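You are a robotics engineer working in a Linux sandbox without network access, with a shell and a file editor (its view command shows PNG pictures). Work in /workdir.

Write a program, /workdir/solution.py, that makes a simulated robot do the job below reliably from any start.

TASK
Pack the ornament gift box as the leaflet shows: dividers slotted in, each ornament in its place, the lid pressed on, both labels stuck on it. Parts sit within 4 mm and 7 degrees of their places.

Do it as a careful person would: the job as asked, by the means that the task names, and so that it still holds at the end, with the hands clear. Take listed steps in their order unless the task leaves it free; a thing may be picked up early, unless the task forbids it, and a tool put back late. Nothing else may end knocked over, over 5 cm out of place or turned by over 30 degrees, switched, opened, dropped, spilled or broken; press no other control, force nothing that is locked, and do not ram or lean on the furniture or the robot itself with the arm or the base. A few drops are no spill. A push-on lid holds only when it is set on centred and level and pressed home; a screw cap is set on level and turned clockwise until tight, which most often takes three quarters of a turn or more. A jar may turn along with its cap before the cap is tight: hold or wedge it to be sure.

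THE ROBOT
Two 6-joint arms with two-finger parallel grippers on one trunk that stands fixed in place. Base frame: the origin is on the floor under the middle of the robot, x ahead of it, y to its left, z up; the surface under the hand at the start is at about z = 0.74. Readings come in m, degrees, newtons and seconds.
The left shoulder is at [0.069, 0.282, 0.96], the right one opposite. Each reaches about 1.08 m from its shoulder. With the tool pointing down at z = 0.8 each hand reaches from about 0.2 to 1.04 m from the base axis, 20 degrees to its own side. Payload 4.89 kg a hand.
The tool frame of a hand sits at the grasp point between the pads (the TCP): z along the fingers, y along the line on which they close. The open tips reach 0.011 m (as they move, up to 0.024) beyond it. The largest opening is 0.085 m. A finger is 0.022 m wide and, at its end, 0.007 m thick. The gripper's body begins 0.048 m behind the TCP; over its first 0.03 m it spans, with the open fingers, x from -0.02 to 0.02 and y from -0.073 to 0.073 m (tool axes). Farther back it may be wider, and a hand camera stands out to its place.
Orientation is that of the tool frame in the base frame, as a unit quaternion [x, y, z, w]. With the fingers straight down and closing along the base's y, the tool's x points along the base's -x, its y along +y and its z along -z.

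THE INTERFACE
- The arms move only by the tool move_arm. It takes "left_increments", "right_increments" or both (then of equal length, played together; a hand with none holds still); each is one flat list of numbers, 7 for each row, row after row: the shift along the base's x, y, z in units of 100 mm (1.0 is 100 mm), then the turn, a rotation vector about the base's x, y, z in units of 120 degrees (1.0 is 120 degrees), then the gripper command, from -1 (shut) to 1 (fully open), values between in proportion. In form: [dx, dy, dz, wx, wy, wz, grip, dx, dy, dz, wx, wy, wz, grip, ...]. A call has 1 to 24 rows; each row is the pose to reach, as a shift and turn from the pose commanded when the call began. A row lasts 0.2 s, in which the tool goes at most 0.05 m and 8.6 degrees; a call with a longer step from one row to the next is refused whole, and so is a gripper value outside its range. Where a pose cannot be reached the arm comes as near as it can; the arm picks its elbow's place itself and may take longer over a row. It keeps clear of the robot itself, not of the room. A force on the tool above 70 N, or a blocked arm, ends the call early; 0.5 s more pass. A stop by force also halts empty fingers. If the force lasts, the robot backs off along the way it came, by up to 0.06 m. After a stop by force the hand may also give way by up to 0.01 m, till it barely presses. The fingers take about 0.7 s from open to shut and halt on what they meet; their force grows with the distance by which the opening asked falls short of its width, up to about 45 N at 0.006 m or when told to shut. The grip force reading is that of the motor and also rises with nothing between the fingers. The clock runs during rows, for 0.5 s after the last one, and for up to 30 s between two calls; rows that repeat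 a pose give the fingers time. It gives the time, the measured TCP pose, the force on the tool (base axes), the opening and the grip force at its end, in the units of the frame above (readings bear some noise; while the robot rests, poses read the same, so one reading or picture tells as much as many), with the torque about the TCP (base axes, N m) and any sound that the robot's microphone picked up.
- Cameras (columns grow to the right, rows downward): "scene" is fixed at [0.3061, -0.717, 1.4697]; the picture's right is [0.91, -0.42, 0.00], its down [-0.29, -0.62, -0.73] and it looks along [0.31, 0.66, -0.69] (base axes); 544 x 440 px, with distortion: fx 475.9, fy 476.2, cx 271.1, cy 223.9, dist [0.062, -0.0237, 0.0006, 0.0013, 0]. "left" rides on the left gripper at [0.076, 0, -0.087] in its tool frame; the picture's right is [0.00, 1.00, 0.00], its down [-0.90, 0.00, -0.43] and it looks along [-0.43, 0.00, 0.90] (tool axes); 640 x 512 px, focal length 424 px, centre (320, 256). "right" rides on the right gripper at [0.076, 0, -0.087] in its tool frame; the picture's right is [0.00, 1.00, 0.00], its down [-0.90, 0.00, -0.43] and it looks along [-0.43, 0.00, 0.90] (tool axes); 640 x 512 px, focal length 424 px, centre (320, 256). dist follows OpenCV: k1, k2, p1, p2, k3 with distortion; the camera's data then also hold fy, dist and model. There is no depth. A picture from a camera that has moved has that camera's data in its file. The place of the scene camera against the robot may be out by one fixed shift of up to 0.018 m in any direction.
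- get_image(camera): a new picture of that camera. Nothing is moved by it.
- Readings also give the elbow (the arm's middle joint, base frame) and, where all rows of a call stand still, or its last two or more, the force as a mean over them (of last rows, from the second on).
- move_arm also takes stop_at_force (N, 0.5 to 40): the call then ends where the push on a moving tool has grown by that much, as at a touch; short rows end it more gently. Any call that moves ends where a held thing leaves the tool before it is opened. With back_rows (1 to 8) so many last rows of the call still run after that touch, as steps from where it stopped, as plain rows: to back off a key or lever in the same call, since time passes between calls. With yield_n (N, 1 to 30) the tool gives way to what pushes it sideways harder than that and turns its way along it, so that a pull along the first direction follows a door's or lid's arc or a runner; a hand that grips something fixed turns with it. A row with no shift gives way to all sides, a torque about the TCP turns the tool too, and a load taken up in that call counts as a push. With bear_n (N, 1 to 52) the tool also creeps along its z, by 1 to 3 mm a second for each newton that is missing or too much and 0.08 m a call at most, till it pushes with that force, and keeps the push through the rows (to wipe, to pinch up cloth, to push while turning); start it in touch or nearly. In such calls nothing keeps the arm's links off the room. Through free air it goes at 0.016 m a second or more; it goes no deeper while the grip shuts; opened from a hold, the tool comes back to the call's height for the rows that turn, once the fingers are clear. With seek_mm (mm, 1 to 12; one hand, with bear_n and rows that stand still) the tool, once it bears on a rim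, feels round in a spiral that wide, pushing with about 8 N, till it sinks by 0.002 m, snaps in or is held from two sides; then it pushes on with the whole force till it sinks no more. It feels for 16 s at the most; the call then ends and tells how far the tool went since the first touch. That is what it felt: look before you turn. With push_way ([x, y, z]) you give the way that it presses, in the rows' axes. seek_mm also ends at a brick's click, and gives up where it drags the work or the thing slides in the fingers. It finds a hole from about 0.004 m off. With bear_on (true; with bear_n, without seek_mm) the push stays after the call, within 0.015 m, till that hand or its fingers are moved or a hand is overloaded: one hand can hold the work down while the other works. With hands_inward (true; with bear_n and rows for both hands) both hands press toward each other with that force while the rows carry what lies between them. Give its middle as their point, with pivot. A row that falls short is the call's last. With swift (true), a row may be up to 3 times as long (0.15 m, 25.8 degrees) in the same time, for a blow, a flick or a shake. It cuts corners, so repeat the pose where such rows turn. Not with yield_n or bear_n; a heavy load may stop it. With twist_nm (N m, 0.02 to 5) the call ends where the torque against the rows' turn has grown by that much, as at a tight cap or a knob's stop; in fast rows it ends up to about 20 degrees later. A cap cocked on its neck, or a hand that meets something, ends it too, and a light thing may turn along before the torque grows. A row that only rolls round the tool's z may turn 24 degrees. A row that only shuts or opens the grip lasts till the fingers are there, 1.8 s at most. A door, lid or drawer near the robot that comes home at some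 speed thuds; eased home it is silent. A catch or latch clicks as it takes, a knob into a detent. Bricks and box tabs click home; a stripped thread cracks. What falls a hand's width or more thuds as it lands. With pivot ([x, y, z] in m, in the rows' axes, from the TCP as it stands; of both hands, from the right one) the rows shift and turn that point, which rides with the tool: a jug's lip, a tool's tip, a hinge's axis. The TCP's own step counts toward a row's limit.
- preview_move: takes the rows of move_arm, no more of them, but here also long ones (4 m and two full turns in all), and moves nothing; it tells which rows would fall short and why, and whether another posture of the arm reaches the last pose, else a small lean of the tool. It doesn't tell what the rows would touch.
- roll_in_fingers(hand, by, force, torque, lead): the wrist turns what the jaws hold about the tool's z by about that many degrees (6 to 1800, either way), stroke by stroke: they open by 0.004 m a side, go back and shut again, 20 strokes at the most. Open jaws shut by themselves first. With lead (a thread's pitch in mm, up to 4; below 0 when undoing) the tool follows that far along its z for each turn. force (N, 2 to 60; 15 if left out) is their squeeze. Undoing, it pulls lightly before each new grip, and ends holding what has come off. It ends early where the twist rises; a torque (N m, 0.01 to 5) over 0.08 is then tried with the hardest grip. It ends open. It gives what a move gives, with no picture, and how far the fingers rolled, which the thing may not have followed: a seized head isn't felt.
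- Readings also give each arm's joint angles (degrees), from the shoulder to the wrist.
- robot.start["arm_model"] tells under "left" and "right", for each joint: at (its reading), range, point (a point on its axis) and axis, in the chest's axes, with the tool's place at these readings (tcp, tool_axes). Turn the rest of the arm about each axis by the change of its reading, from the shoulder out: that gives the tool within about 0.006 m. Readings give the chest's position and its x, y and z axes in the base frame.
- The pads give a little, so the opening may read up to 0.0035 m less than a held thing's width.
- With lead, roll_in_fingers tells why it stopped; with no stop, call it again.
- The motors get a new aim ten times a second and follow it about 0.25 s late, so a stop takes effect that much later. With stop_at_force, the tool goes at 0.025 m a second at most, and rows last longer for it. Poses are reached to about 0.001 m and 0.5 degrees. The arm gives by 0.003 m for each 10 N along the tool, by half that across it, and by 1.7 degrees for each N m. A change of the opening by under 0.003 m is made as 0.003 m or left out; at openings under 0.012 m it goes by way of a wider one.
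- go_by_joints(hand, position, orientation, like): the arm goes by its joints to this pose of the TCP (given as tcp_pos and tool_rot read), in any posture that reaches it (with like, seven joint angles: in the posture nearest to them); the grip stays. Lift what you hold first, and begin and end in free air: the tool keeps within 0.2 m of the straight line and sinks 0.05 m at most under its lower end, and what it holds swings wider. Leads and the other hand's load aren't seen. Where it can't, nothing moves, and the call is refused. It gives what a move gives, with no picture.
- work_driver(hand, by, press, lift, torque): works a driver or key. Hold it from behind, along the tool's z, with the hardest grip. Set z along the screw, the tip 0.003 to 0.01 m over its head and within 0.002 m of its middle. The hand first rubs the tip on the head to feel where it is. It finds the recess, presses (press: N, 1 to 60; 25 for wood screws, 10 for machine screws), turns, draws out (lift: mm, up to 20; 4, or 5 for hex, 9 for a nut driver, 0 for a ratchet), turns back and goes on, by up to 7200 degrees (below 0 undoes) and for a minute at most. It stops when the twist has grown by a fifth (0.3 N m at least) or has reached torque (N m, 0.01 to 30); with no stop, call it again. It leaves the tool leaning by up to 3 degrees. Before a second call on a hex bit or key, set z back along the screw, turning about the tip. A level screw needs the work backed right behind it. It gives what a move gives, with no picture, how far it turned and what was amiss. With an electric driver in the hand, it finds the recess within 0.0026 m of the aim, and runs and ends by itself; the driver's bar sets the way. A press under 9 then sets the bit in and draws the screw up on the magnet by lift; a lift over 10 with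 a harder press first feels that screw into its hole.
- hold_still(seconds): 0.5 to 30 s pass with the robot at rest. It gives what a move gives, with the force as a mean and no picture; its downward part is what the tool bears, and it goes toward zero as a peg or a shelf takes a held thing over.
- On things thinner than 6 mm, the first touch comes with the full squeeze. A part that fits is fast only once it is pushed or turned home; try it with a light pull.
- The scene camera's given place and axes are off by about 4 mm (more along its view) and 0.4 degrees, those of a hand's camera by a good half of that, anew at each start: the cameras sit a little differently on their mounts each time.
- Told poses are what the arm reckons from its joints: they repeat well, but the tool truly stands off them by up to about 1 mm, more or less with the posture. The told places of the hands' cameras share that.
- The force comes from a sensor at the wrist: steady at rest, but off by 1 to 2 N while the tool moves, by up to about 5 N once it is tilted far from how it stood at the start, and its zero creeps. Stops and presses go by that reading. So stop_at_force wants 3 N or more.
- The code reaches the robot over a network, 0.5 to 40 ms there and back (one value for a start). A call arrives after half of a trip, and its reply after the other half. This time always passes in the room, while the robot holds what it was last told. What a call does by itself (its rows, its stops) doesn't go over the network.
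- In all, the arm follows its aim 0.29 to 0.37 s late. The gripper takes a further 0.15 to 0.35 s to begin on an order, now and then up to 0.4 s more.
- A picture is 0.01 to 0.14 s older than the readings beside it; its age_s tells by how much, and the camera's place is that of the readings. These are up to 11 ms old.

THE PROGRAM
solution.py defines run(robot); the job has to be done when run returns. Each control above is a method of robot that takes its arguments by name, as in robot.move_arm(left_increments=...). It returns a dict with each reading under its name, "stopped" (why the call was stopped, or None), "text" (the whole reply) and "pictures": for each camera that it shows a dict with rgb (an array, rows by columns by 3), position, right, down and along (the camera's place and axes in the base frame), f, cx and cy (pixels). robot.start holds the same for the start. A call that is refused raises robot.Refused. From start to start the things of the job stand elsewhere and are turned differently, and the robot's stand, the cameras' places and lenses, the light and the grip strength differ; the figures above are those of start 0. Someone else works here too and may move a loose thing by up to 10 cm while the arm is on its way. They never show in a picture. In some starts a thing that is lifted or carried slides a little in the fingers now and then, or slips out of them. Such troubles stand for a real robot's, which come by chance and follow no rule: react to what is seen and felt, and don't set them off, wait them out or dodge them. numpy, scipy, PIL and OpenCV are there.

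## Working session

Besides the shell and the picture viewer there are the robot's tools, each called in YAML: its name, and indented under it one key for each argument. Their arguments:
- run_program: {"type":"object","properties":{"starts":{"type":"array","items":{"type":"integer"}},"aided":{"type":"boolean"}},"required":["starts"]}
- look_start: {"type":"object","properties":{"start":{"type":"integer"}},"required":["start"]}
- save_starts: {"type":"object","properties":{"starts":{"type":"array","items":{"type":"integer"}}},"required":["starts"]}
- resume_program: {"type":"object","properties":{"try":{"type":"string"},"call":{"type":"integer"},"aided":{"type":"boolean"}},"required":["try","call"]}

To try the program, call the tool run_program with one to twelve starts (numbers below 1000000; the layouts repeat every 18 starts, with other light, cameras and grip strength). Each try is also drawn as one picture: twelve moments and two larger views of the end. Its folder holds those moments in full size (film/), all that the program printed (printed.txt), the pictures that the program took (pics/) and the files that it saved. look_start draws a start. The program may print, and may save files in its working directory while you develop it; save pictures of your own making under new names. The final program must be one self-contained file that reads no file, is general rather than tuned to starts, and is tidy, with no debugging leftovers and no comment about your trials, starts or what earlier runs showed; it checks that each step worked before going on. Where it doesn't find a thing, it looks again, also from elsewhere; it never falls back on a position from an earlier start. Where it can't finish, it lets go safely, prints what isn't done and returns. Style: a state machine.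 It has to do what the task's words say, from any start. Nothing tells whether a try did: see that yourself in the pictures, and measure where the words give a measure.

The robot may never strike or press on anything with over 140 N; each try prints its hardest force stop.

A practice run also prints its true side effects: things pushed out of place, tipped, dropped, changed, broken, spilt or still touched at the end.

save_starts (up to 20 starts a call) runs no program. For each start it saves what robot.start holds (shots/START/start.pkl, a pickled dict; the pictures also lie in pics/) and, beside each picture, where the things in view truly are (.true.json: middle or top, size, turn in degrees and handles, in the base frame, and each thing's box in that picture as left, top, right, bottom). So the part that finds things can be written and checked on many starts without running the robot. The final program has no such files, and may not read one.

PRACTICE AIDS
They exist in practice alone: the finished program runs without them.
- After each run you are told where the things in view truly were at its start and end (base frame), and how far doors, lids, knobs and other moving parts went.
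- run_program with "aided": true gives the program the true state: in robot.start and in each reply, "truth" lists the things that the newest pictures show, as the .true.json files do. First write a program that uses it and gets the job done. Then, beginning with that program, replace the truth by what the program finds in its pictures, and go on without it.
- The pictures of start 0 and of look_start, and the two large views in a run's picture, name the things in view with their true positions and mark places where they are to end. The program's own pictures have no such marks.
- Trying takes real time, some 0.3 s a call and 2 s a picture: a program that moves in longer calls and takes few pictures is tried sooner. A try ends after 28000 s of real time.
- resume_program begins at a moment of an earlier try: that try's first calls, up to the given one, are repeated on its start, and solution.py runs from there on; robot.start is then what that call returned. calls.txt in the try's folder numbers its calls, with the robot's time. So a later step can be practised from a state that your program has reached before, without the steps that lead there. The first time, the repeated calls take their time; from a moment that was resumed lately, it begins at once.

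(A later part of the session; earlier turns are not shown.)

run_program:
  starts: [42,43,44,45,46,47,48,49,50,37]
  aided: true

```text
start 42: the program ran to its end; ended at 1268 s after 618 calls; force stops 0; side effects: none; picture: runs/086_start42/film.png
truly, at the start (base frame, m): large kraft tray middle [0.63, -0.041, 0.762], turned -10.0 degrees; long divider middle [0.838, -0.016, 0.764], turned -90.0 degrees; short divider middle [0.872, -0.016, 0.764], turned -90.0 degrees; short divider middle [0.906, -0.016, 0.764], turned -90.0 degrees; red bauble middle [0.571, 0.378, 0.76], turned 68.0 degrees; red bauble middle [0.657, 0.098, 0.76], turned 83.0 degrees; gold bauble middle [0.706, 0.23, 0.764], turned -105.0 degrees; gold bauble middle [0.502, 0.184, 0.76], turned -94.0 degrees; red yarn ball middle [0.761, 0.09, 0.756], turned -51.0 degrees; red yarn ball middle [0.559, 0.272, 0.756], turned -1.0 degrees; gilded pine cone middle [0.773, 0.32, 0.759], turned 180.0 degrees; gilded pine cone middle [0.773, 0.2, 0.759], turned 0.0 degrees; berry sprig middle [0.858, 0.456, 0.754], turned -62.0 degrees; cinnamon bundle middle [0.842, 0.33, 0.756], turned -92.0 degrees; berry sprig middle [0.828, 0.198, 0.758], turned 0.0 degrees; cinnamon bundle middle [0.993, 0.295, 0.752], turned 132.0 degrees
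truly, at the end (base frame, m): large kraft tray middle [0.629, -0.039, 0.762], turned -10.0 degrees; long divider middle [0.629, -0.039, 0.762], turned 170.0 degrees; short divider middle [0.572, -0.029, 0.762], turned -100.0 degrees; short divider middle [0.685, -0.049, 0.762], turned -100.0 degrees; red bauble middle [0.725, 0.003, 0.763], turned 76.0 degrees; red bauble middle [0.535, -0.081, 0.763], turned 68.0 degrees; gold bauble middle [0.706, -0.114, 0.763], turned 105.0 degrees; gold bauble middle [0.555, 0.034, 0.763], turned -84.0 degrees; red yarn ball middle [0.548, 0.0, 0.76], turned -37.0 degrees; red yarn ball middle [0.707, -0.077, 0.76], turned 5.0 degrees; gilded pine cone middle [0.714, -0.031, 0.76], turned 79.0 degrees; gilded pine cone middle [0.541, -0.049, 0.76], turned -99.0 degrees; berry sprig middle [0.632, -0.016, 0.758], turned 80.0 degrees; cinnamon bundle middle [0.618, -0.102, 0.756], turned -10.0 degrees; berry sprig middle [0.625, -0.061, 0.758], turned -100.0 degrees; cinnamon bundle middle [0.639, 0.022, 0.756], turned 171.0 degrees
The box is packed.
calls 618 pics 119 t 1268.1

start 43: the program ran to its end; ended at 1045 s after 543 calls; force stops 0; side effects: none; picture: runs/086_start43/film.png
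truly, at the start (base frame, m): large kraft tray middle [0.67, 0.025, 0.762], turned -90.0 degrees; long divider middle [0.794, 0.014, 0.764], turned -95.0 degrees; short divider middle [0.828, 0.011, 0.764], turned -95.0 degrees; short divider middle [0.862, 0.009, 0.764], turned -95.0 degrees; red bauble middle [0.493, 0.402, 0.76], turned -143.0 degrees; red bauble middle [0.663, 0.25, 0.766], turned -90.0 degrees; gold bauble middle [0.409, 0.154, 0.76], turned -32.0 degrees; gold bauble middle [0.643, 0.189, 0.764], turned -60.0 degrees; red yarn ball middle [0.824, 0.358, 0.76], turned 122.0 degrees; red yarn ball middle [0.831, 0.427, 0.76], turned 52.0 degrees; gilded pine cone middle [0.723, 0.37, 0.759], turned 180.0 degrees; gilded pine cone middle [0.723, 0.25, 0.759], turned 0.0 degrees; berry sprig middle [0.527, 0.071, 0.754], turned 9.0 degrees; cinnamon bundle middle [0.737, 0.506, 0.752], turned 39.0 degrees; berry sprig middle [0.817, 0.24, 0.758], turned 97.0 degrees; cinnamon bundle middle [0.994, 0.297, 0.752], turned 141.0 degrees
truly, at the end (base frame, m): large kraft tray middle [0.668, 0.026, 0.762], turned -91.0 degrees; long divider middle [0.668, 0.027, 0.762], turned -91.0 degrees; short divider middle [0.669, 0.085, 0.762], turned 179.0 degrees; short divider middle [0.667, -0.03, 0.762], turned 180.0 degrees; red bauble middle [0.723, -0.061, 0.763], turned -33.0 degrees; red bauble middle [0.61, 0.112, 0.763], turned -171.0 degrees; gold bauble middle [0.607, -0.062, 0.763], turned 120.0 degrees; gold bauble middle [0.73, 0.112, 0.763], turned 159.0 degrees; red yarn ball middle [0.694, 0.112, 0.76], turned 26.0 degrees; red yarn ball middle [0.641, -0.057, 0.76], turned -40.0 degrees; gilded pine cone middle [0.691, -0.058,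 0.76], turned -2.0 degrees; gilded pine cone middle [0.645, 0.112, 0.76], turned -180.0 degrees; berry sprig middle [0.647, 0.027, 0.758], turned 179.0 degrees; cinnamon bundle middle [0.73, 0.027, 0.756], turned -91.0 degrees; berry sprig middle [0.691, 0.027, 0.758], turned -1.0 degrees; cinnamon bundle middle [0.607, 0.029, 0.756], turned 88.0 degrees
The box is packed.
calls 543 pics 105 t 1045.2

start 44: the program ran to its end; ended at 1115 s after 561 calls; force stops 0; side effects: none; picture: runs/086_start44/film.png
truly, at the start (base frame, m): large kraft tray middle [0.662, -0.011, 0.762], turned 5.0 degrees; long divider middle [0.829, -0.058, 0.764], turned -79.0 degrees; short divider middle [0.862, -0.052, 0.764], turned -79.0 degrees; short divider middle [0.896, -0.045, 0.764], turned -79.0 degrees; red bauble middle [0.995, 0.304, 0.76], turned -84.0 degrees; red bauble middle [0.746, 0.421, 0.76], turned -143.0 degrees; gold bauble middle [0.46, 0.214, 0.76], turned 66.0 degrees; gold bauble middle [0.592, 0.231, 0.76], turned 51.0 degrees; red yarn ball middle [0.892, 0.118, 0.756], turned -155.0 degrees; red yarn ball middle [0.488, 0.34, 0.756], turned -113.0 degrees; gilded pine cone middle [0.773, 0.32, 0.759], turned 180.0 degrees; gilded pine cone middle [0.773, 0.2, 0.759], turned 0.0 degrees; berry sprig middle [0.828, 0.324, 0.758], turned 0.0 degrees; cinnamon bundle middle [1.004, 0.39, 0.752], turned 144.0 degrees; berry sprig middle [0.573, 0.432, 0.754], turned -12.0 degrees; cinnamon bundle middle [0.917, 0.214, 0.756], turned 178.0 degrees
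truly, at the end (base frame, m): large kraft tray middle [0.661, -0.01, 0.762], turned 4.0 degrees; long divider middle [0.662, -0.01, 0.762], turned -176.0 degrees; short divider middle [0.719, -0.006, 0.762], turned -85.0 degrees; short divider middle [0.604, -0.014, 0.762], turned -86.0 degrees; red bauble middle [0.581, -0.077, 0.763], turned 78.0 degrees; red bauble middle [0.742, 0.056, 0.763], turned 99.0 degrees; gold bauble middle [0.571, 0.044, 0.763], turned 99.0 degrees; gold bauble middle [0.75, -0.065, 0.763], turned -102.0 degrees; red yarn ball middle [0.747, -0.028, 0.76], turned -140.0 degrees; red yarn ball middle [0.577, 0.01, 0.76], turned -88.0 degrees; gilded pine cone middle [0.58, -0.042, 0.76], turned -84.0 degrees; gilded pine cone middle [0.74, 0.02, 0.76], turned 93.0 degrees; berry sprig middle [0.66, 0.013, 0.758], turned 94.0 degrees; cinnamon bundle middle [0.665, -0.071, 0.756], turned -176.0 degrees; berry sprig middle [0.664, -0.031, 0.758], turned -85.0 degrees; cinnamon bundle middle [0.656, 0.051, 0.756], turned -175.0 degrees
The box is packed.
calls 561 pics 110 t 1115.4

start 45: the program ran to its end; ended at 1087 s after 555 calls; force stops 0; side effects: none; picture: runs/086_start45/film.png
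truly, at the start (base frame, m): large kraft tray middle [0.579, -0.052, 0.762], turned 3.0 degrees; long divider middle [0.774, -0.123, 0.764], turned -108.0 degrees; short divider middle [0.806, -0.133, 0.764], turned -108.0 degrees; short divider middle [0.839, -0.143, 0.764], turned -108.0 degrees; red bauble middle [0.586, 0.366, 0.764], turned -52.0 degrees; red bauble middle [0.85, 0.432, 0.76], turned -161.0 degrees; gold bauble middle [0.624, 0.152, 0.76], turned 83.0 degrees; gold bauble middle [0.496, 0.169, 0.76], turned -129.0 degrees; red yarn ball middle [0.748, 0.091, 0.756], turned -80.0 degrees; red yarn ball middle [0.589, 0.167, 0.76], turned -90.0 degrees; gilded pine cone middle [0.723, 0.32, 0.759], turned 180.0 degrees; gilded pine cone middle [0.723, 0.2, 0.759], turned 0.0 degrees; berry sprig middle [0.914, 0.316, 0.754], turned -24.0 degrees; cinnamon bundle middle [0.787, 0.323, 0.756], turned -74.0 degrees; berry sprig middle [0.778, 0.198, 0.758], turned 0.0 degrees; cinnamon bundle middle [0.837, 0.197, 0.756], turned -90.0 degrees
truly, at the end (base frame, m): large kraft tray middle [0.581, -0.055, 0.762], turned 3.0 degrees; long divider middle [0.583, -0.055, 0.762], turned -177.0 degrees; short divider middle [0.64, -0.052, 0.762], turned -87.0 degrees; short divider middle [0.525, -0.058, 0.762], turned -87.0 degrees; red bauble middle [0.664, 0.009, 0.763], turned 118.0 degrees; red bauble middle [0.497, -0.115, 0.763], turned -86.0 degrees; gold bauble middle [0.67, -0.112, 0.763], turned -74.0 degrees; gold bauble middle [0.489, 0.001, 0.763], turned -92.0 degrees; red yarn ball middle [0.496, -0.036, 0.76], turned -47.0 degrees; red yarn ball middle [0.668, -0.076, 0.76], turned -63.0 degrees; gilded pine cone middle [0.499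, -0.083, 0.76], turned -86.0 degrees; gilded pine cone middle [0.663, -0.026, 0.76], turned 91.0 degrees; berry sprig middle [0.584, -0.078, 0.758], turned -87.0 degrees; cinnamon bundle middle [0.584, -0.118, 0.756], turned 2.0 degrees; berry sprig middle [0.58, -0.033, 0.758], turned 93.0 degrees; cinnamon bundle middle [0.579, 0.006, 0.756], turned 3.0 degrees
The box is packed.
calls 555 pics 110 t 1087.2

start 46: the program ran to its end; ended at 949 s after 361 calls; force stops 0; side effects: none; picture: runs/086_start46/film.png
truly, at the start (base frame, m): large kraft tray middle [0.525, -0.004, 0.762], turned 124.0 degrees; long divider middle [0.814, 0.046, 0.764], turned -111.0 degrees; short divider middle [0.846, 0.034, 0.764], turned -111.0 degrees; short divider middle [0.878, 0.022, 0.764], turned -111.0 degrees; red bauble middle [0.514, 0.184, 0.76], turned -7.0 degrees; red bauble middle [0.738, -0.014, 0.76], turned 80.0 degrees; gold bauble middle [0.907, 0.21, 0.764], turned -176.0 degrees; gold bauble middle [0.729, 0.133, 0.76], turned 116.0 degrees; red yarn ball middle [0.849, 0.233, 0.76], turned 60.0 degrees; red yarn ball middle [1.006, 0.402, 0.756], turned 176.0 degrees; gilded pine cone middle [0.773, 0.37, 0.759], turned 180.0 degrees; gilded pine cone middle [0.773, 0.25, 0.759], turned 0.0 degrees; berry sprig middle [0.775, 0.462, 0.757], turned -170.0 degrees; cinnamon bundle middle [0.624, 0.433, 0.756], turned -2.0 degrees; berry sprig middle [1.003, 0.325, 0.754], turned -111.0 degrees; cinnamon bundle middle [0.926, 0.47, 0.752], turned -163.0 degrees
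truly, at the end (base frame, m): large kraft tray middle [0.524, -0.005, 0.762], turned 125.0 degrees; long divider middle [0.524, -0.006, 0.762], turned -55.0 degrees; short divider middle [0.897, -0.017, 0.755], turned -108.0 degrees; short divider middle [0.491, 0.041, 0.762], turned -145.0 degrees; red bauble middle [0.514, 0.184, 0.76], turned -7.0 degrees; red bauble middle [0.738, -0.014, 0.76], turned 80.0 degrees; gold bauble middle [0.729, 0.133, 0.76], turned 116.0 degrees; striped price label middle [0.615, -0.238, 0.78], turned 23.0 degrees; plain caution label middle [0.639, -0.297, 0.78], turned 23.0 degrees; clear rosette lid middle [0.84, -0.296, 0.766], turned -88.0 degrees
n); the first gold bauble (not begun); the second gold bauble (not begun); the first red bauble (not begun); the second red bauble (not begun); the first cinnamon bundle (not begun); the second cinnamon bundle (not begun); the first berry sprig (not begun); the second berry sprig (not begun); the lid (not begun); the price label (not begun); the caution label (not begun)
calls 361 pics 123 t 948.7

start 47: the program ran to its end; ended at 997 s after 530 calls; force stops 0; side effects: none; picture: runs/086_start47/film.png
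truly, at the start (base frame, m): large kraft tray middle [0.426, -0.063, 0.762], turned 175.0 degrees; long divider middle [0.667, -0.069, 0.764], turned -70.0 degrees; short divider middle [0.699, -0.058, 0.764], turned -70.0 degrees; short divider middle [0.731, -0.046, 0.764], turned -70.0 degrees; red bauble middle [0.413, 0.112, 0.76], turned -166.0 degrees; red bauble middle [0.532, 0.163, 0.764], turned -172.0 degrees; gold bauble middle [0.514, 0.446, 0.76], turned -75.0 degrees; gold bauble middle [0.353, 0.32, 0.76], turned 82.0 degrees; red yarn ball middle [0.532, 0.071, 0.756], turned 90.0 degrees; red yarn ball middle [0.354, 0.173, 0.756], turned -77.0 degrees; gilded pine cone middle [0.623, 0.32, 0.759], turned 180.0 degrees; gilded pine cone middle [0.623, 0.2, 0.759], turned 0.0 degrees; berry sprig middle [0.678, 0.324, 0.758], turned 0.0 degrees; cinnamon bundle middle [0.764, 0.305, 0.756], turned -137.0 degrees; berry sprig middle [0.622, 0.07, 0.754], turned -92.0 degrees; cinnamon bundle middle [0.742, 0.162, 0.756], turned 122.0 degrees
truly, at the end (base frame, m): large kraft tray middle [0.425, -0.069, 0.762], turned 175.0 degrees; long divider middle [0.426, -0.068, 0.762], turned 175.0 degrees; short divider middle [0.369, -0.064, 0.762], turned -95.0 degrees; short divider middle [0.483, -0.073, 0.762], turned -95.0 degrees; red bauble middle [0.335, -0.121, 0.763], turned -126.0 degrees; red bauble middle [0.515, -0.017, 0.763], turned 54.0 degrees; gold bauble middle [0.506, -0.137, 0.763], turned 102.0 degrees; gold bauble middle [0.341, -0.002, 0.763], turned 89.0 degrees; red yarn ball middle [0.342, -0.038, 0.76], turned 110.0 degrees; red yarn ball middle [0.506, -0.1, 0.76], turned -35.0 degrees; gilded pine cone middle [0.511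, -0.05, 0.76], turned 85.0 degrees; gilded pine cone middle [0.34, -0.085, 0.76], turned -93.0 degrees; berry sprig middle [0.427, -0.047, 0.758], turned 85.0 degrees; cinnamon bundle middle [0.43, -0.004, 0.756], turned 176.0 degrees; berry sprig middle [0.424, -0.091, 0.758], turned -95.0 degrees; cinnamon bundle middle [0.418, -0.132, 0.756], turned 175.0 degrees
The box is packed.
calls 530 pics 104 t 997.0

start 48: the program ran to its end; ended at 1076 s after 558 calls; force stops 0; side effects: none; picture: runs/086_start48/film.png
truly, at the start (base frame, m): large kraft tray middle [0.553, -0.073, 0.762], turned 82.0 degrees; long divider middle [0.753, -0.077, 0.764], turned -57.0 degrees; short divider middle [0.781, -0.059, 0.764], turned -57.0 degrees; short divider middle [0.81, -0.04, 0.764], turned -57.0 degrees; red bauble middle [0.799, 0.216, 0.764], turned -15.0 degrees; red bauble middle [0.663, 0.16, 0.764], turned -114.0 degrees; gold bauble middle [0.492, 0.35, 0.76], turned 162.0 degrees; gold bauble middle [0.689, 0.097, 0.76], turned 99.0 degrees; red yarn ball middle [0.627, 0.083, 0.756], turned -54.0 degrees; red yarn ball middle [0.512, 0.086, 0.756], turned 105.0 degrees; gilded pine cone middle [0.723, 0.32, 0.759], turned 180.0 degrees; gilded pine cone middle [0.723, 0.2, 0.759], turned 0.0 degrees; berry sprig middle [0.821, 0.439, 0.754], turned -106.0 degrees; cinnamon bundle middle [0.933, 0.231, 0.752], turned -3.0 degrees; berry sprig middle [0.815, 0.142, 0.758], turned 103.0 degrees; cinnamon bundle middle [0.953, 0.317, 0.752], turned 2.0 degrees
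truly, at the end (base frame, m): large kraft tray middle [0.561, -0.074, 0.762], turned 82.0 degrees; long divider middle [0.561, -0.074, 0.762], turned 82.0 degrees; short divider middle [0.568, -0.017, 0.762], turned -8.0 degrees; short divider middle [0.552, -0.13, 0.762], turned -8.0 degrees; red bauble middle [0.608, -0.168, 0.763], turned 163.0 degrees; red bauble middle [0.514, 0.02, 0.763], turned 157.0 degrees; gold bauble middle [0.488, -0.151, 0.763], turned -99.0 degrees; gold bauble middle [0.634, 0.006, 0.763], turned -17.0 degrees; red yarn ball middle [0.525, -0.154, 0.76], turned -120.0 degrees; red yarn ball middle [0.596, 0.006, 0.76], turned 67.0 degrees; gilded pine cone middle [0.574, -0.16, 0.76], turned -10.0 degrees; gilded pine cone middle [0.548, 0.012, 0.76], turned 173.0 degrees; berry sprig middle [0.581, -0.077, 0.758], turned -8.0 degrees; cinnamon bundle middle [0.499, -0.065, 0.756], turned -99.0 degrees; berry sprig middle [0.538, -0.072, 0.758], turned 171.0 degrees; cinnamon bundle middle [0.621, -0.083, 0.756], turned -98.0 degrees
The box is packed.
calls 558 pics 107 t 1076.0

start 49: the program ran to its end; ended at 1031 s after 539 calls; force stops 0; side effects: none; picture: runs/086_start49/film.png
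truly, at the start (base frame, m): large kraft tray middle [0.621, 0.005, 0.762], turned 77.0 degrees; long divider middle [0.78, 0.03, 0.764], turned -106.0 degrees; short divider middle [0.813, 0.02, 0.764], turned -106.0 degrees; short divider middle [0.846, 0.011, 0.764], turned -106.0 degrees; red bauble middle [0.659, 0.482, 0.764], turned 12.0 degrees; red bauble middle [0.482, 0.218, 0.76], turned -92.0 degrees; gold bauble middle [0.718, 0.179, 0.76], turned -129.0 degrees; gold bauble middle [0.736, 0.472, 0.764], turned -173.0 degrees; red yarn ball middle [0.573, 0.517, 0.756], turned 41.0 degrees; red yarn ball middle [0.635, 0.344, 0.76], turned -179.0 degrees; gilded pine cone middle [0.773, 0.42, 0.759], turned 180.0 degrees; gilded pine cone middle [0.773, 0.3, 0.759], turned 0.0 degrees; berry sprig middle [0.615, 0.176, 0.754], turned 77.0 degrees; cinnamon bundle middle [0.953, 0.466, 0.754], turned -21.0 degrees; berry sprig middle [0.869, 0.265, 0.758], turned 57.0 degrees; cinnamon bundle middle [0.982, 0.365, 0.752], turned -119.0 degrees
truly, at the end (base frame, m): large kraft tray middle [0.618, 0.008, 0.762], turned 77.0 degrees; long divider middle [0.618, 0.008, 0.762], turned -103.0 degrees; short divider middle [0.63, 0.064, 0.762], turned 167.0 degrees; short divider middle [0.605, -0.048, 0.762], turned 167.0 degrees; red bauble middle [0.658, -0.09, 0.763], turned 90.0 degrees; red bauble middle [0.58, 0.103, 0.763], turned -174.0 degrees; gold bauble middle [0.696, 0.081, 0.762], turned 129.0 degrees; gold bauble middle [0.54, -0.063, 0.763], turned -51.0 degrees; red yarn ball middle [0.575, -0.069, 0.76], turned -74.0 degrees; red yarn ball middle [0.66, 0.084, 0.76], turned 73.0 degrees; gilded pine cone middle [0.624, -0.081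, 0.76], turned -14.0 degrees; gilded pine cone middle [0.614, 0.094, 0.76], turned 168.0 degrees; berry sprig middle [0.595, 0.013, 0.758], turned 167.0 degrees; cinnamon bundle middle [0.679, -0.007, 0.756], turned -103.0 degrees; berry sprig middle [0.638, 0.001, 0.758], turned -13.0 degrees; cinnamon bundle middle [0.556, 0.02, 0.756], turned 77.0 degrees
The box is packed.
calls 539 pics 109 t 1031.3

start 50: the program ran to its end; ended at 1131 s after 575 calls; force stops 0; side effects: none; picture: runs/086_start50/film.png
truly, at the start (base frame, m): large kraft tray middle [0.606, -0.061, 0.762], turned 110.0 degrees; long divider middle [0.848, -0.025, 0.764], turned -90.0 degrees; short divider middle [0.882, -0.025, 0.764], turned -90.0 degrees; short divider middle [0.916, -0.025, 0.764], turned -90.0 degrees; red bauble middle [0.422, 0.11, 0.76], turned -156.0 degrees; red bauble middle [0.691, 0.168, 0.764], turned 8.0 degrees; gold bauble middle [0.886, 0.089, 0.76], turned -74.0 degrees; gold bauble middle [0.641, 0.144, 0.764], turned -85.0 degrees; red yarn ball middle [0.638, 0.444, 0.756], turned 102.0 degrees; red yarn ball middle [0.53, 0.136, 0.756], turned -120.0 degrees; gilded pine cone middle [0.775, 0.319, 0.759], turned -178.0 degrees; gilded pine cone middle [0.779, 0.199, 0.759], turned 2.0 degrees; berry sprig middle [0.501, 0.316, 0.754], turned -98.0 degrees; cinnamon bundle middle [0.932, 0.36, 0.755], turned -24.0 degrees; berry sprig middle [0.793, 0.1, 0.757], turned 23.0 degrees; cinnamon bundle middle [0.892, 0.223, 0.756], turned -92.0 degrees
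truly, at the end (base frame, m): large kraft tray middle [0.603, -0.063, 0.762], turned 110.0 degrees; long divider middle [0.604, -0.064, 0.762], turned -70.0 degrees; short divider middle [0.585, -0.01, 0.762], turned -161.0 degrees; short divider middle [0.623, -0.117, 0.762], turned -160.0 degrees; red bauble middle [0.69, -0.125, 0.763], turned -2.0 degrees; red bauble middle [0.521, -0.003, 0.763], turned -73.0 degrees; gold bauble middle [0.576, -0.165, 0.763], turned 169.0 degrees; gold bauble middle [0.631, 0.04, 0.763], turned -165.0 degrees; red yarn ball middle [0.609, -0.151, 0.76], turned -18.0 degrees; red yarn ball middle [0.6, 0.024, 0.76], turned -162.0 degrees; gilded pine cone middle [0.657, -0.132, 0.76], turned 18.0 degrees; gilded pine cone middle [0.554, 0.008, 0.76], turned -159.0 degrees; berry sprig middle [0.624, -0.057, 0.758], turned 20.0 degrees; cinnamon bundle middle [0.664, -0.041, 0.756], turned -71.0 degrees; berry sprig middle [0.583, -0.071, 0.758], turned -160.0 degrees; cinnamon bundle middle [0.546, -0.083, 0.756], turned -71.0 degrees
The box is packed.
calls 575 pics 109 t 1130.5

start 37: the program ran to its end; ended at 1124 s after 564 calls; force stops 0; side effects: none; picture: runs/086_start37/film.png
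truly, at the start (base frame, m): large kraft tray middle [0.718, -0.04, 0.762], turned -91.0 degrees; long divider middle [0.84, -0.054, 0.764], turned -100.0 degrees; short divider middle [0.874, -0.06, 0.764], turned -100.0 degrees; short divider middle [0.907, -0.066, 0.764], turned -100.0 degrees; red bauble middle [0.585, 0.425, 0.76], turned -40.0 degrees; red bauble middle [0.57, 0.105, 0.76], turned -2.0 degrees; gold bauble middle [0.462, 0.294, 0.76], turned -93.0 degrees; gold bauble middle [0.675, 0.185, 0.764], turned -102.0 degrees; red yarn ball middle [0.593, -0.073, 0.756], turned -86.0 degrees; red yarn ball middle [0.571, 0.207, 0.756], turned 78.0 degrees; gilded pine cone middle [0.773, 0.32, 0.759], turned 180.0 degrees; gilded pine cone middle [0.773, 0.2, 0.759], turned 0.0 degrees; berry sprig middle [0.856, 0.285, 0.758], turned 148.0 degrees; cinnamon bundle middle [0.903, 0.152, 0.756], turned -95.0 degrees; berry sprig middle [1.008, 0.29, 0.754], turned 35.0 degrees; cinnamon bundle middle [0.813, 0.462, 0.752], turned 32.0 degrees
truly, at the end (base frame, m): large kraft tray middle [0.721, -0.038, 0.762], turned -90.0 degrees; long divider middle [0.721, -0.037, 0.762], turned -90.0 degrees; short divider middle [0.721, 0.02, 0.762], turned 180.0 degrees; short divider middle [0.721, -0.095, 0.762], turned -180.0 degrees; red bauble middle [0.779, -0.123, 0.763], turned -156.0 degrees; red bauble middle [0.66, 0.046, 0.763], turned 7.0 degrees; gold bauble middle [0.66, -0.125, 0.763], turned 7.0 degrees; gold bauble middle [0.782, 0.048, 0.763], turned -160.0 degrees; red yarn ball middle [0.746, 0.047, 0.76], turned -144.0 degrees; red yarn ball middle [0.695, -0.121, 0.76], turned 0.0 degrees; gilded pine cone middle [0.743, -0.123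, 0.76], turned -1.0 degrees; gilded pine cone middle [0.695, 0.046, 0.76], turned -179.0 degrees; berry sprig middle [0.7, -0.039, 0.758], turned 180.0 degrees; cinnamon bundle middle [0.66, -0.038, 0.756], turned -90.0 degrees; berry sprig middle [0.743, -0.04, 0.758], turned 0.0 degrees; cinnamon bundle middle [0.784, -0.037, 0.756], turned 90.0 degrees
The box is packed.
calls 564 pics 110 t 1124.0
```

```bash
cd /workdir; python3 sm.py 086; sed -n '/^#3/,$p' runs/086_start46/log.txt | cut -c1-200 | head -70
```

```text
086_start37 4:1,-2 | 5:-1,0 | 6:1,1 | 7:2,0 | 8:1,1 | 9:-1,-0 | 10:0,-2 | 11:0,-2 | 12:1,-0 | 13:1,2 A1 | 14:0,-1 | 15:-1,1 A1 | 17:1,-0 | 18:1,-0
086_start42 1:F2 <the right arm stopped in row 6 (right hand> <the left arm stopped in row 6 (left hand):> LEFT4 | 4:1,-1 | 5:2,1 | 6:3,0 | 7:2,-1 | 8:1,-1 | 9:-1,-1 | 10:1,-1 | 11:-3,-1 | 12:-1,0 F1 | 13:2,1 A1 | 14:0,1 | 15:1,2 A1 | 17:0,-2 | 18:1,-1
086_start43 4:1,-2 | 5:0,1 | 6:2,1 | 7:1,-0 | 8:1,-1 | 9:-6,-2 t62 | 10:-0,-2 | 11:-1,0 | 12:1,1 A1 | 13:1,2 | 14:1,-1 | 15:0,0 | 17:1,-1 | 18:1,-2
086_start44 4:-1,0 C2 | 5:1,-0 | 6:0,-1 | 7:2,1 | 8:2,-1 | 9:-1,-1 | 10:2,-0 | 11:-0,-1 | 12:-1,1 | 13:1,-0 A1 | 14:1,1 | 15:2,0 | 16:F1 | 17:1,-0 | 18:-1,-2
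086_start45 4:-1,-1 C2 | 5:0,1 | 6:1,2 | 7:-1,-1 | 8:-0,1 A1 | 9:-2,-1 | 10:1,-2 | 11:-2,-1 | 12:0,1 | 13:-1,1 F1 | 14:-1,0 | 15:1,1 | 17:2,-0 | 18:1,-1
086_start46 2:S3 F2 <the right arm stopped in row 6 (right hand> LEFT2 | 3:FAIL S3 F1
086_start47 4:1,1 | 5:0,-2 | 6:2,-1 | 7:2,-0 | 8:1,-1 | 9:1,-1 | 10:2,-0 | 11:1,-1 | 12:2,2 | 13:1,1 | 14:-0,0 | 15:-0,-1 | 17:2,2 | 18:-0,1
086_start48 4:0,2 C2 | 5:1,0 | 6:1,-2 | 7:0,-1 | 8:1,-2 | 9:-0,-2 | 10:2,-0 | 11:-1,-1 | 12:0,1 | 13:-1,0 F1 | 14:-0,0 | 15:-0,-2 A1 | 17:-1,1 | 18:-0,-1
086_start49 4:-0,2 | 5:-1,0 | 6:-0,0 | 7:-1,1 S1 F1 | 8:-1,-0 | 9:-0,0 | 10:0,-1 | 11:-1,-3 | 12:-1,2 | 13:0,-1 | 14:1,2 | 15:-1,-1 | 17:0,-1 | 18:-1,-1
086_start50 4:-0,0 | 5:2,0 C2 | 6:0,0 | 7:-1,-1 A1 C2 | 8:2,-0 t54 | 9:-1,-1 | 10:0,-1 | 11:-1,-1 | 12:1,1 | 13:1,0 | 14:-1,1 | 15:-1,0 | 17:-2,2 | 18:-3,-0
#3 the second short divider  @248 t=622
   find>search @250 cpu 1
   search>find @269 cpu 6
   find>find @271 cpu 0 LOOSE p0 r0 z24 e21.4 t90
   find>search @283 cpu 16 LOOSE p0 r0 z24 e21.4 t90
   search>find @302 cpu 24
   find>search @322 cpu 28 LOOSE p0 r-78 z6 e257.7 t0
   search>find @341 cpu 16
   find>search @360 cpu 25 LOOSE p0 r87 z4 e259.1 t0
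Not done: the second short divider (it was not found); the first pine cone (not begun); the second pine cone (not begun); the first yarn ball (not begun); the second yarn ball (not begun); the first g
calls 361 pics 123 t 948.7
```

```bash
cd /workdir && sed -n '/^#2/,/^#3/p' runs/086_start46/log.txt | cut -c1-200 | head -70; cat src/52_divider.py
```

```text
#2 the first short divider  @69 t=150
   find>pick @71 cpu 0
      ! 79 stopped in row 6 (right hand): the held thing left the tool; the commanded pose is now the w 0.0
the first short divider: the right arm stopped in row 6 (right hand): the held thing left the tool
   recover>find @80 cpu 0
   find>search @91 cpu 11 LOOSE p-0 r0 z83 e67.2 t81
   search>find @111 cpu 15
   find>search @131 cpu 23 LOOSE p1 r91 z4 e288.9 t0
   search>find @150 cpu 15
   find>search @169 cpu 24 LOOSE p-1 r-91 z4 e289.0 t0
   search>find @188 cpu 25
   find>pick @207 cpu 22 LOOSE p0 r4 z23 e1.9 t8
   pick>make_room @207 cpu 1
   make_room>find @212 cpu 1
   find>pick @222 cpu 9 LOOSE p1 r-1 z25 e1.4 t8
   pick>place @230 cpu 0 right lean 16 yaw 71 open 18 w 2.8 
   place>check @240 cpu 0 trayerr [-0.3  0.9  0.5]
   check>done @248 cpu 0 trayerr [ 0.1  1.5 -0.2]
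#3 the second short divider  @248 t=622


class Divider(Step):
    """Takes a divider from the rack, or from where it has fallen, and slots it into the tray."""

    def __init__(self, bench, name, slot, x, crossing=None):
        super().__init__(bench, name)
        self.crossing = crossing            # the step of the divider that this one is slotted over
        self.slot, self.half = slot, slot[0]
        self.place_in_tray = (x, 0.0, DIVIDER_HEIGHT, 90.0 if x else 0.0)
        self.outline = Outline(divider_edges(self.half), 0.004)
        self.spine = corners(span(self.half, self.half / 4), (0,), (-DIVIDER_HEIGHT / 2,))
        self.frame = None
        self.left_at = None     # where it was when the fingers last had it
        self.next_move = None   # of the other hand, if this one cannot slot it in as it holds it
        self.may_have_turned = False        # in the fingers, by meeting something

    # ---- finding it

    def measure(self, view, near, reach):
        """Its frame as it stands in the rack."""
        _, frame = home_in([view], self.outline, near, reach, 3.0)
        share, frame = fit_outline([view], self.outline, frame)
        return frame if share > 0.45 else None

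    def pick_out(self, views, last):
        """Its score and frame, wherever it lies."""
        slots = [(self.bench.rack, (0, y, -0.029), (0.053, 0.002, 0.001)) for _, y in RACK]
        return find_card([past(view, self.bench.boxes() + slots) for view in views], self.half, last)

    def find(self):
        bench = self.bench
        if self.slot not in bench.racked:
            return self.find_fallen()
        expected = Frame(bench.rack.place((0.0, self.slot[1], 0.0)), bench.rack.yaw)
        view = bench.look_at(expected.pos, 0.26, slant=15)
        bench.note(view)
        self.frame = self.measure(view, expected, 0.012)
        if self.frame is None and self.visits[State.SEARCH]:
            self.frame = expected
            self.leave_rack(expected.pos)
            return State.FIND
        if self.frame is None:
            return State.SEARCH
        bench.rack = Frame(self.frame.place((0.0, -self.slot[1], 0.0)), self.frame.yaw)
        return State.PICK

    def leave_rack(self, point):
        self.bench.racked, self.left_at = [slot for slot in self.bench.racked if slot is not self.slot], point

    def find_fallen(self):
        bench = self.bench
        for last in [self.frame] + [Frame(self.left_at, 0.0)] * bool(length(flat(self.left_at - self.frame.pos)) > 0.08):
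            views = bench.look_round(at_height(last.pos, TABLE + 0.02), 20 * self.visits[State.FIND])
            if not bench.track_tray(*views, reach=0.02):
                bench.measure_tray(bench.arm)
            if bench.racked:
                share, rack = home_in(views, rack_outline(bench.racked), bench.rack, 0.012, 6.0)
                bench.rack = rack if share > 0.2 else bench.rack
            for view in views:
                bench.note(view)
            score, frame = self.pick_out(views, last)
            if score > 0.52:
                break
        else:
            return State.SEARCH
        self.frame = frame
        off_place = bench.in_tray(self.place_in_tray).local(frame.place(corners((-self.half, self.half), (0,), (0,))))
        return State.CHECK if np.abs(off_place[:, 1:]).max() < 0.003 else State.PICK

    def search(self):
        bench = self.bench
        super().search()
        score, frame = find_rack(bench.views, bench.racked, bench.tray)
        if score > 0.13:
            bench.rack = frame
        if self.slot not in bench.racked:
            self.frame = self.pick_out(bench.views, self.frame)[1]
        return State.FIND

    # ---- choosing a grip

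    @staticmethod
    def holding(offset, twist, lean, width=0.0):
        return Hold(tips_at((offset, 0.0, -0.018 + abs(lean) * 0.00012), twist, (lean, 0.0, 0.0), width))

    def insertions(self, arm):
        """The ways in which an arm can slot it in, the best first: cost, hold, turn and the pose over the tray."""
        goal, room, ways = self.bench.in_tray(self.place_in_tray), self.bench.room(arm), []
        offsets = (0.022, -0.022, 0.045, -0.045) if self.place_in_tray[0] else (0.0, 0.03, -0.03)
        for lean, offset, twist, turned in itertools.product((0, 15, -15, 30, -30, 42, -42, 52, -52), offsets,
                                                             (0, 180), (0, 180)):
            hold = self.holding(offset, twist, lean)
            put = hold.pose(arm, goal.moved((0, 0, turned)))
            if (abs(offset - 0.05 * np.tan(np.radians(lean))) < self.half + 0.01
                    and self.bench.is_free(arm, [put, put.raised(0.06)], 0.0, room)):
                cost = 100 * abs(lean) + 3000 * abs(offset) + abs(put.yaw - arm.outward(put.pos))
                ways.append((cost, hold, turned, put.raised(0.06)))
        return sorted(ways, key=lambda way: way[0])

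    def plan_direct(self):
        """A pinch of its faces; if it lies aslant, closing the fingers may set it straighter."""
        bench, moves = self.bench, []
        for rank, arm in enumerate(bench.nearer_first(self.frame.pos)):
            blocks = np.vstack([bench.room(arm), bench.clutter(but=self.slot)])
            righting = [-np.sign(self.frame.roll) * skew for skew in (0, 12, 24) if skew <= abs(self.frame.roll)]
            for (cost, hold, turned, over), skew in itertools.product(self.insertions(arm), righting):
                pick, opening = hold.pose(arm, rolled(self.frame, skew)), 0.018 + 0.0006 * abs(skew)
                if (length(pick.lean) < 58 and self.grasp_gap(arm, pick, opening, 0.0, blocks) >= 0
                        and bench.is_free(arm, [pick.backed(0.06)], 0.0, blocks)):
                    cost += 700 * rank + abs(pick.yaw - arm.outward(pick.pos)) + 150 * abs(skew)
                    moves.append((cost, len(moves), Move(arm, pick, opening, hold, turn=turned), over))
        return next((move for _, _, move, over in sorted(moves) if self.can_go(move.arm, move.pick.backed(0.05), over)), None)

    def plan_handover(self):
        """Any grip, on its faces or across its width, and the move with which the other hand takes over."""
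        bench = self.bench
        arms = [(arm, np.vstack([bench.room(arm), bench.clutter()]), self.insertions(arm.partner)[:24])
                for arm in bench.nearer_first(self.frame.pos)]
        offsets = sorted(span(self.half - 0.015, 0.015), key=lambda offset: abs(abs(offset) - 0.04))
        for skew, lean, offset, side, twist, (arm, blocks, ways) in itertools.product(
                (0, 12, -12), (0, 20, -20), offsets, (90, -90, 180, 0), (0, 180), arms):
            width = DIVIDER_HEIGHT if side % 180 else 0.0
            hold, opening = self.holding(offset, twist, lean, width), 0.045 if width else 0.024
            pick = hold.pose(arm, rolled(self.frame, side + skew))
            if (length(pick.lean) < 50 and self.grasp_gap(arm, pick.backed(0.003), opening, width, blocks) >= 0
                    and self.can_go(arm, pick.backed(0.05))):
                for meeting, taking in self.meetings(arm, hold, side, offset, ways):
                    if self.can_go(arm, pick.backed(0.05), hold.pose(arm, rolled(meeting, side))):
                        return Move(arm, pick, opening, hold, rolled(meeting, side)), taking
        return None, None

    def meetings(self, arm, hold, side, offset, ways):
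        """Frames in the air at which the other hand can pinch it, each with that hand's move."""
        bench, other = self.bench, arm.partner
        blocks = np.vstack([bench.room(arm), bench.clutter()])
        for x, yaw, roll in itertools.product((0.52, 0.62), (0, 180, 30, 210, -30, 150), (-side / 2, side / 2)):
            meeting = Frame(np.array([x, 0.0, CRUISE + abs(side) * 0.0003]), yaw, roll=roll)
            giving = hold.pose(arm, rolled(meeting, side))
            if length(giving.lean) > 20 + abs(side) / 2 or not bench.is_free(arm, [giving, giving.backed(0.06)], 0.05, blocks):
                continue
            room = np.vstack([bench.room(other, giving), bench.clutter()])
            with_card = np.vstack([room] + [block(WORLD, point, (0, 0, 0), 0.022) for point in meeting.place(self.spine)])
            for _, pinch, turned, _ in ways:
                pick = pinch.pose(other, meeting)
                apart = abs(pinch.tool.pos[0] + 0.024 * pinch.tool.axes[0, 2] - offset)
                if (apart > 0.04 and self.grasp_gap(other, pick, 0.03, 0.0, room) > 0.01
                        and bench.route(other, pick.backed(0.05), with_card, other.park)):
                    yield meeting, Move(other, pick, 0.03, pinch, turn=turned)

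    # ---- moving it

    def pick(self):
        bench, direct = self.bench, self.plan_direct()
        self.move, self.next_move = (direct, None) if direct else self.plan_handover()
        if self.move is None:
            return State.MAKE_ROOM
        move, view = self.move, self.hover()
        if self.slot in bench.racked:
            frame = self.measure(view, self.frame, 0.004)
            if frame is None:
                return State.FIND
            move.pick = move.hold.pose(move.arm, frame)
        elif card_outline(self.half, 0.004).shows([view], self.frame, 0.002) < 0.3:
            return State.FIND
        self.come_down()
        if move.opening > DIVIDER_HEIGHT:
            frame = move.hold.frame(move.pick)
            move.arm.touch(move.pick.backed(-0.008), 4, step=0.002)
            move.pick = move.arm.pose.backed(0.0004)
            move.arm.go(move.pick)
            move.hold = Hold.of(frame, move.pick)
        self.close()
        self.leave_rack(move.pick.pos)
        self.lift()
        return State.HAND_OVER if self.next_move else State.PLACE

    def make_room(self):
        """Draws the tray away from it, or else pushes it from behind, or else draws it along from above."""
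        bench, frame = self.bench, self.frame
        body = frame.place(corners(span(self.half, 0.006), (0,), np.linspace(-DIVIDER_HEIGHT, 0, 9)))
        spine, middle = frame.place(self.spine[1:-1]), body.mean(0)
        shifts = [] if self.slot in bench.racked else self.roomy_shifts(body, spine, bench.clutter(), 0.13)
        pushes, drags = [], []
        for shift in shifts[:60:3]:
            way = shift / length(shift)
            lane = body[np.abs((body - middle) @ np.cross(UP, way)) < 0.012]
            behind = at_height(middle + (((lane - middle) @ way).min() - 0.016) * way, body[:, 2].min())
            pushes.append((behind, bearing(way) + 90, shift + 0.007 * way, shift))
            for side, point in itertools.product((0.0, 0.006, -0.006), sorted(
                    spine, key=lambda point: length(point - middle - 0.3 * self.half * way))):
                point = point + side * heading(frame.yaw + 90)
                top = body[np.linalg.norm((body - point)[:, :2], axis=1) < 0.009, 2].max()
                drags.append((at_height(point, top + 0.0015), frame.yaw, shift, shift))
        in_tray = bench.is_over_tray(middle)
        if not in_tray and any(bench.is_over_tray(point, 0.03) for point in body) and self.draw_tray_from(middle):
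            return State.FIND
        for point, yaw, stroke, shift in pushes + drags:
            if self.drag(point, yaw, stroke, in_tray):
                self.frame = replace(frame, pos=frame.pos + shift)
                return State.FIND
        raise Trouble("no arm can take it")

    def close(self):
        squeeze, widths = (0.0342, (0.035, 0.039)) if self.move.opening > DIVIDER_HEIGHT else (0.0, (0.0005, 0.006))
        self.take(squeeze, widths, self.spine, 0.022)
        self.may_have_turned = False

    def hand_over(self):
        bench, giving, taking = self.bench, self.move, self.next_move
        self.may_have_turned = True
        bench.travel(giving.arm, giving.hold.pose(giving.arm, giving.aside))
        if not giving.arm.holds:
            raise Trouble("it has slipped out of the fingers")
        bench.travel(taking.arm, taking.pick.backed(0.05), giving.arm.pose, opening=taking.opening)
        self.move = taking
        try:
            self.come_down()
            self.close()
        except Trouble:
            self.move, bench.arm = giving, giving.arm
            taking.arm.follow(taking.pick.backed(0.06), step=0.012)
            raise
        self.next_move = None
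        giving.arm.grip(giving.opening + 0.01)
        giving.arm.go(giving.arm.pose.backed(0.06), step=0.012)
        return State.PLACE

    def set_aside(self):
        """Stands it on the table, to be measured and taken anew. Drawn out, it may have lifted the one it crosses."""
        self.let_go()
        self.left_at = self.move.arm.pose.pos
        self.frame = Frame(self.left_at, 0.0)
        if self.crossing is None or self.crossing.stands():
            return State.FIND
        self.bench.slotted.remove((self.crossing.half, self.crossing.place_in_tray))
        self.crossing.over = False
        return State.WAIT

    def place(self):
        bench, move, arm = self.bench, self.move, self.move.arm

        def pose(along, bottom, tilt=0.0, across=0.0):
            goal = bench.in_tray(self.place_in_tray).moved((0, 0, move.turn))
            return move.hold.pose(arm, Frame(at_height(goal.place((along, across, 0)), bottom + DIVIDER_HEIGHT), goal.yaw, tilt))

        self.show_tray(pose(0.0, RIM + 0.03))
        self.may_have_turned = True
        tilt = np.degrees(0.006 / self.half)
        arm.go(pose(-0.005, RIM + 0.014, tilt), step=0.02)
        free = arm.force[2]
        for entry in (pose(-0.005, RIM + 0.002, tilt), pose(0.0022, RIM + 0.002, tilt),
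                      pose(0.0022, RIM - 0.004), pose(0.0012, RIM - 0.008)):
            if arm.touch(entry, 6) or arm.force[2] > free + 1.5:
                raise Trouble("it caught on the way in")
        for across in MM * np.array([0, 1, -1, 2, -2]):
            if across:
                arm.go(pose(0.0012, 0.0, across=across).at_height(arm.pose.pos[2] + 0.004), step=0.002)
            arm.touch(pose(0.0012, FLOOR - 0.003, across=across), 12)
            short = arm.actual.pos[2] - pose(0.0, FLOOR).pos[2]
            if short < 0.004:
                break
        if short > 0.011:
            raise Trouble("it did not go all the way down")
        arm.grip(0.012)
        arm.go(arm.pose.backed(0.04), step=0.015, rest=0)
        return State.CHECK

    def stands(self):
        """Whether its top edge is felt where it belongs."""
        bench = self.bench
        bench.measure_tray(bench.arm)
        self.frame, self.left_at, arm = bench.in_tray(self.place_in_tray), bench.tray.pos, bench.arm
        yaw = arm.outward(self.frame.pos) + wrap(self.frame.yaw - arm.outward(self.frame.pos), 180)
        return all(-0.004 < self.feel_top(arm, self.frame.place((x, 0.0, 0.0)), yaw, 6) < 0.003 for x in (-0.035, 0.035))

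    def check(self):
        if not self.stands():
            return State.FIND
        self.bench.slotted.append((self.half, self.place_in_tray))
        return State.DONE

    def recover(self):
        arm = self.move.arm if self.move and self.move.arm.load is not None else self.bench.arm
        if arm.load is not None:
            self.frame = self.move.hold.frame(arm.actual)
            self.left_at = self.frame.pos
        carried = arm.load is not None and arm.holds
        if arm.pose.pos[2] < CRUISE - 0.03:
            arm.follow(arm.pose.raised(0.05) if carried else arm.pose.backed(0.05), step=0.015)
        self.bench.arm = arm
        if not carried:
            arm.load = None
            return State.FIND
        if self.may_have_turned:
            return State.SET_ASIDE
        return State.HAND_OVER if self.next_move else State.PLACE
```

```bash
cd /workdir && cat src/28_fallen.py; sed -n '/^#9/,/^#10/p' runs/086_start43/log.txt | cut -c1-200
```

```text
# ------------------------------------------------------------------ seeing a divider that lies anyhow

def rolled(frame, angle):
    """A divider's frame, turned about its middle line."""
    turned, middle = replace(frame, roll=wrap(frame.roll + angle)), -DIVIDER_HEIGHT / 2 * UP
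    return replace(turned, pos=turned.pos + frame.place(middle) - turned.place(middle))


def box_edges(half, middle):
    """The edges of each face of a box that are longer than card is thick."""
    edges = []
    for normal, run, side, border in itertools.product(np.eye(3), np.eye(3), (1, -1), (1, -1)):
        if normal @ run == 0 and run @ half > 0.005:
            mid = middle + (side * normal + border * np.cross(normal, run)) * half
            edges.append(Edge(mid - run * half, mid + run * half, LIGHTER, side * normal))
    return edges


def card_outline(half, spacing):
    """A divider, from the middle of its top edge; its short ends count as much as its long sides."""
    edges = box_edges(np.array([half, 0.0015, DIVIDER_HEIGHT / 2]), -DIVIDER_HEIGHT / 2 * UP)
    return Creases(edges + [e for e in edges if e.start[0] == e.end[0]] * 2, spacing)


def slot_outline(half):
    """The long divider has two slots in its top edge, a short one has one in its bottom edge."""
    slots = [(x, -0.011) for x in (-0.0573, 0.0573)] if half > 0.1 else [(0.0, -0.025)]
    return Creases([Edge((x + dx, y, z - 0.006), (x + dx, y, z + 0.006), LIGHTER, (0, y, 0))
                    for x, z in slots for dx in (-0.002, 0.002) for y in (-0.0015, 0.0015)], 0.002)


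def past(view, boxes):
    """A view in which the edges of these boxes are blanked out, and what lies behind the boxes counts as hidden."""
    rays = view.rays(np.indices(view.clear.shape)[::-1].transpose(1, 2, 0))
    mask, nearest = np.ones(view.clear.shape, np.uint8), np.ones(view.clear.shape)
    for frame, middle, half in boxes:
        ends = frame.place([[edge.start, edge.end] for edge in box_edges(np.array(half), middle)])
        cv2.polylines(mask, np.rint(view.project(ends)).astype(np.int32), False, 0, 5)
        faces = [(middle - frame.local(view.pos) + side * np.array(half)) / (rays @ frame.axes) for side in (1, -1)]
        entering, leaving = np.minimum(*faces).max(-1), np.maximum(*faces).min(-1)
        nearest = np.where(entering < leaving, np.minimum(nearest, entering), nearest)
    blanked = copy(view)
    blanked.clear, blanked.hidden_below = view.clear & (mask > 0), view.pos[2] + nearest * rays[..., 2] - 0.004
    return blanked


def card_lines(view):
    """The longer straight edges of kraft card in a view, as the rays to both their ends."""
    detector = cv2.createLineSegmentDetector(quant=1.0)
    ends = np.vstack([detector.detect(np.clip(view.rgb[..., k], 0, 255).astype(np.uint8))[0] for k in (0, 2)])
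    ends = ends.reshape(-1, 2, 2)
    pixels = np.linspace(ends[:, 0], ends[:, 1], 20, axis=1)
    near_kraft = cv2.dilate(view.colours["kraft"].astype(np.uint8), disc(7)) > 0
    share = view.lookup(near_kraft & view.clear, pixels).mean(1)
    return view.rays(ends[(share > 0.5) & (np.linalg.norm(ends[:, 1] - ends[:, 0], axis=1) > 40)])


def lines_in_space(views, count=14):
    """The ends of the plainest low edges that two of the views agree on."""
    lines, found = [card_lines(view) for view in views], []
    for (view, rays), (other, other_rays) in itertools.permutations(zip(views, lines), 2):
        normals = np.cross(other_rays[:, 0], other_rays[:, 1])
        reach = (normals @ (other.pos - view.pos))[:, None, None] / np.einsum("mk,nek->mne", normals, rays)
        found.append((view.pos + reach[..., None] * rays).reshape(-1, 2, 3))
    found = np.vstack(found)
    run = found[:, 1] - found[:, 0]
    size = np.linalg.norm(run, axis=1)
    found = found[(np.abs(found[..., 2] - TABLE - 0.045) < 0.05).all(1) & (size < 0.23) & (np.abs(run[:, 2]) < 0.7 * size)]
    if not len(found):
        return []
    score = 0.0
    for view in views:
        pixels = view.project(np.linspace(found[:, 0], found[:, 1], 24, axis=1))
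        along = pixels[:, -1:] - pixels[:, :1]
        across = 1.5 * along[..., ::-1] * [1, -1] / np.linalg.norm(along, axis=-1, keepdims=True)
        contrast = Creases.contrast(lambda k: view.sample(view.smooth, pixels + k * across), 1, None)
        score = score + (contrast / (contrast + 0.15) * view.lookup(view.clear, pixels)).mean(1)
    best = []
    for ends in found[np.argsort(-score * np.linalg.norm(found[:, 1] - found[:, 0], axis=1) ** 0.3)[:400]]:
        if all(np.linalg.norm(np.cross(ends - a, b - a), axis=1).max() > 0.003 * length(b - a) for a, b in best):
            best.append(ends)
    return best[:count]


def kraft_share(views, points):
    """The share of these points that show the colour of card."""
    return np.concatenate([v.lookup(v.colours["kraft"], v.project(points[v.sees(points)])) for v in views] + [[0]]).mean()


def find_card(views, half, last):
    """A divider in any attitude, most likely near its last frame: its score and its frame."""
    rough, fine, tries = card_outline(half, 0.018), card_outline(half, 0.004), []

    def handicap(frame):
        return np.interp(length(flat(frame.pos - last.pos)), (0.09, 0.18), (0.0, 0.16))

    for start, end in lines_in_space(views):
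        size = length(end - start)
        line = Frame((start + end) / 2, bearing(end - start), np.degrees(np.arcsin((start[2] - end[2]) / size)))
        spots = corners(span(max(half - size / 2, 0) + 0.004, 0.002), (-0.0015, 0.0015), (0.0,))
        scored = []
        for frame in (replace(line, roll=roll) for roll in range(-180, 180, 4)):
            if frame.place((0, 0, -DIVIDER_HEIGHT))[2] > TABLE - 0.004:
                score = rough.score(views, frame.place(spots), frame.axes, 0.0015)
                frame = replace(frame, pos=frame.place(spots[score.argmax()]))
                scored.append((score.max() - handicap(frame), frame))
        tries += sorted(scored, key=lambda t: -t[0])[:3]
    best, face = (0.0, last), corners(span(half - 0.006, 0.01), (0,), (-0.006, -0.018, -0.03))
    for frame in [last] + [frame for _, frame in sorted(tries, key=lambda t: -t[0])[:10]]:
        frame = fit_outline(views, fine, fit_outline(views, fine, frame, 6)[1], 6)[1]
        score = fine.shows(views, frame, 0.0) * kraft_share(views, frame.place(face)) - handicap(frame)
        best = max(best, (score, frame), key=lambda t: t[0])
    score, frame = best
    return score, max(frame, rolled(frame, 180), key=lambda f: 0.12 * f.axes[2, 2] + slot_outline(half).score(
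        views, f.place(corners(span(0.001, 0.001), (0.0,), (0.0,))), f.axes, 0.0).max())
#9 the second gold bauble  @246 t=478
   find>pick @248 cpu 0
   pick>place @256 cpu 0 left lean 50 yaw -44 open 51 w 34.9 
   place>check @263 cpu 0 trayerr [-0.6 -1.1  0.1]
   check>done @265 cpu 0 err [-3.5 -0.5  0. ] trayerr [-0.2 -1.4  0.1] TRUE [-6.1 -1.9  0. ] tilt 62
#10 the first red bauble  @265 t=509
```

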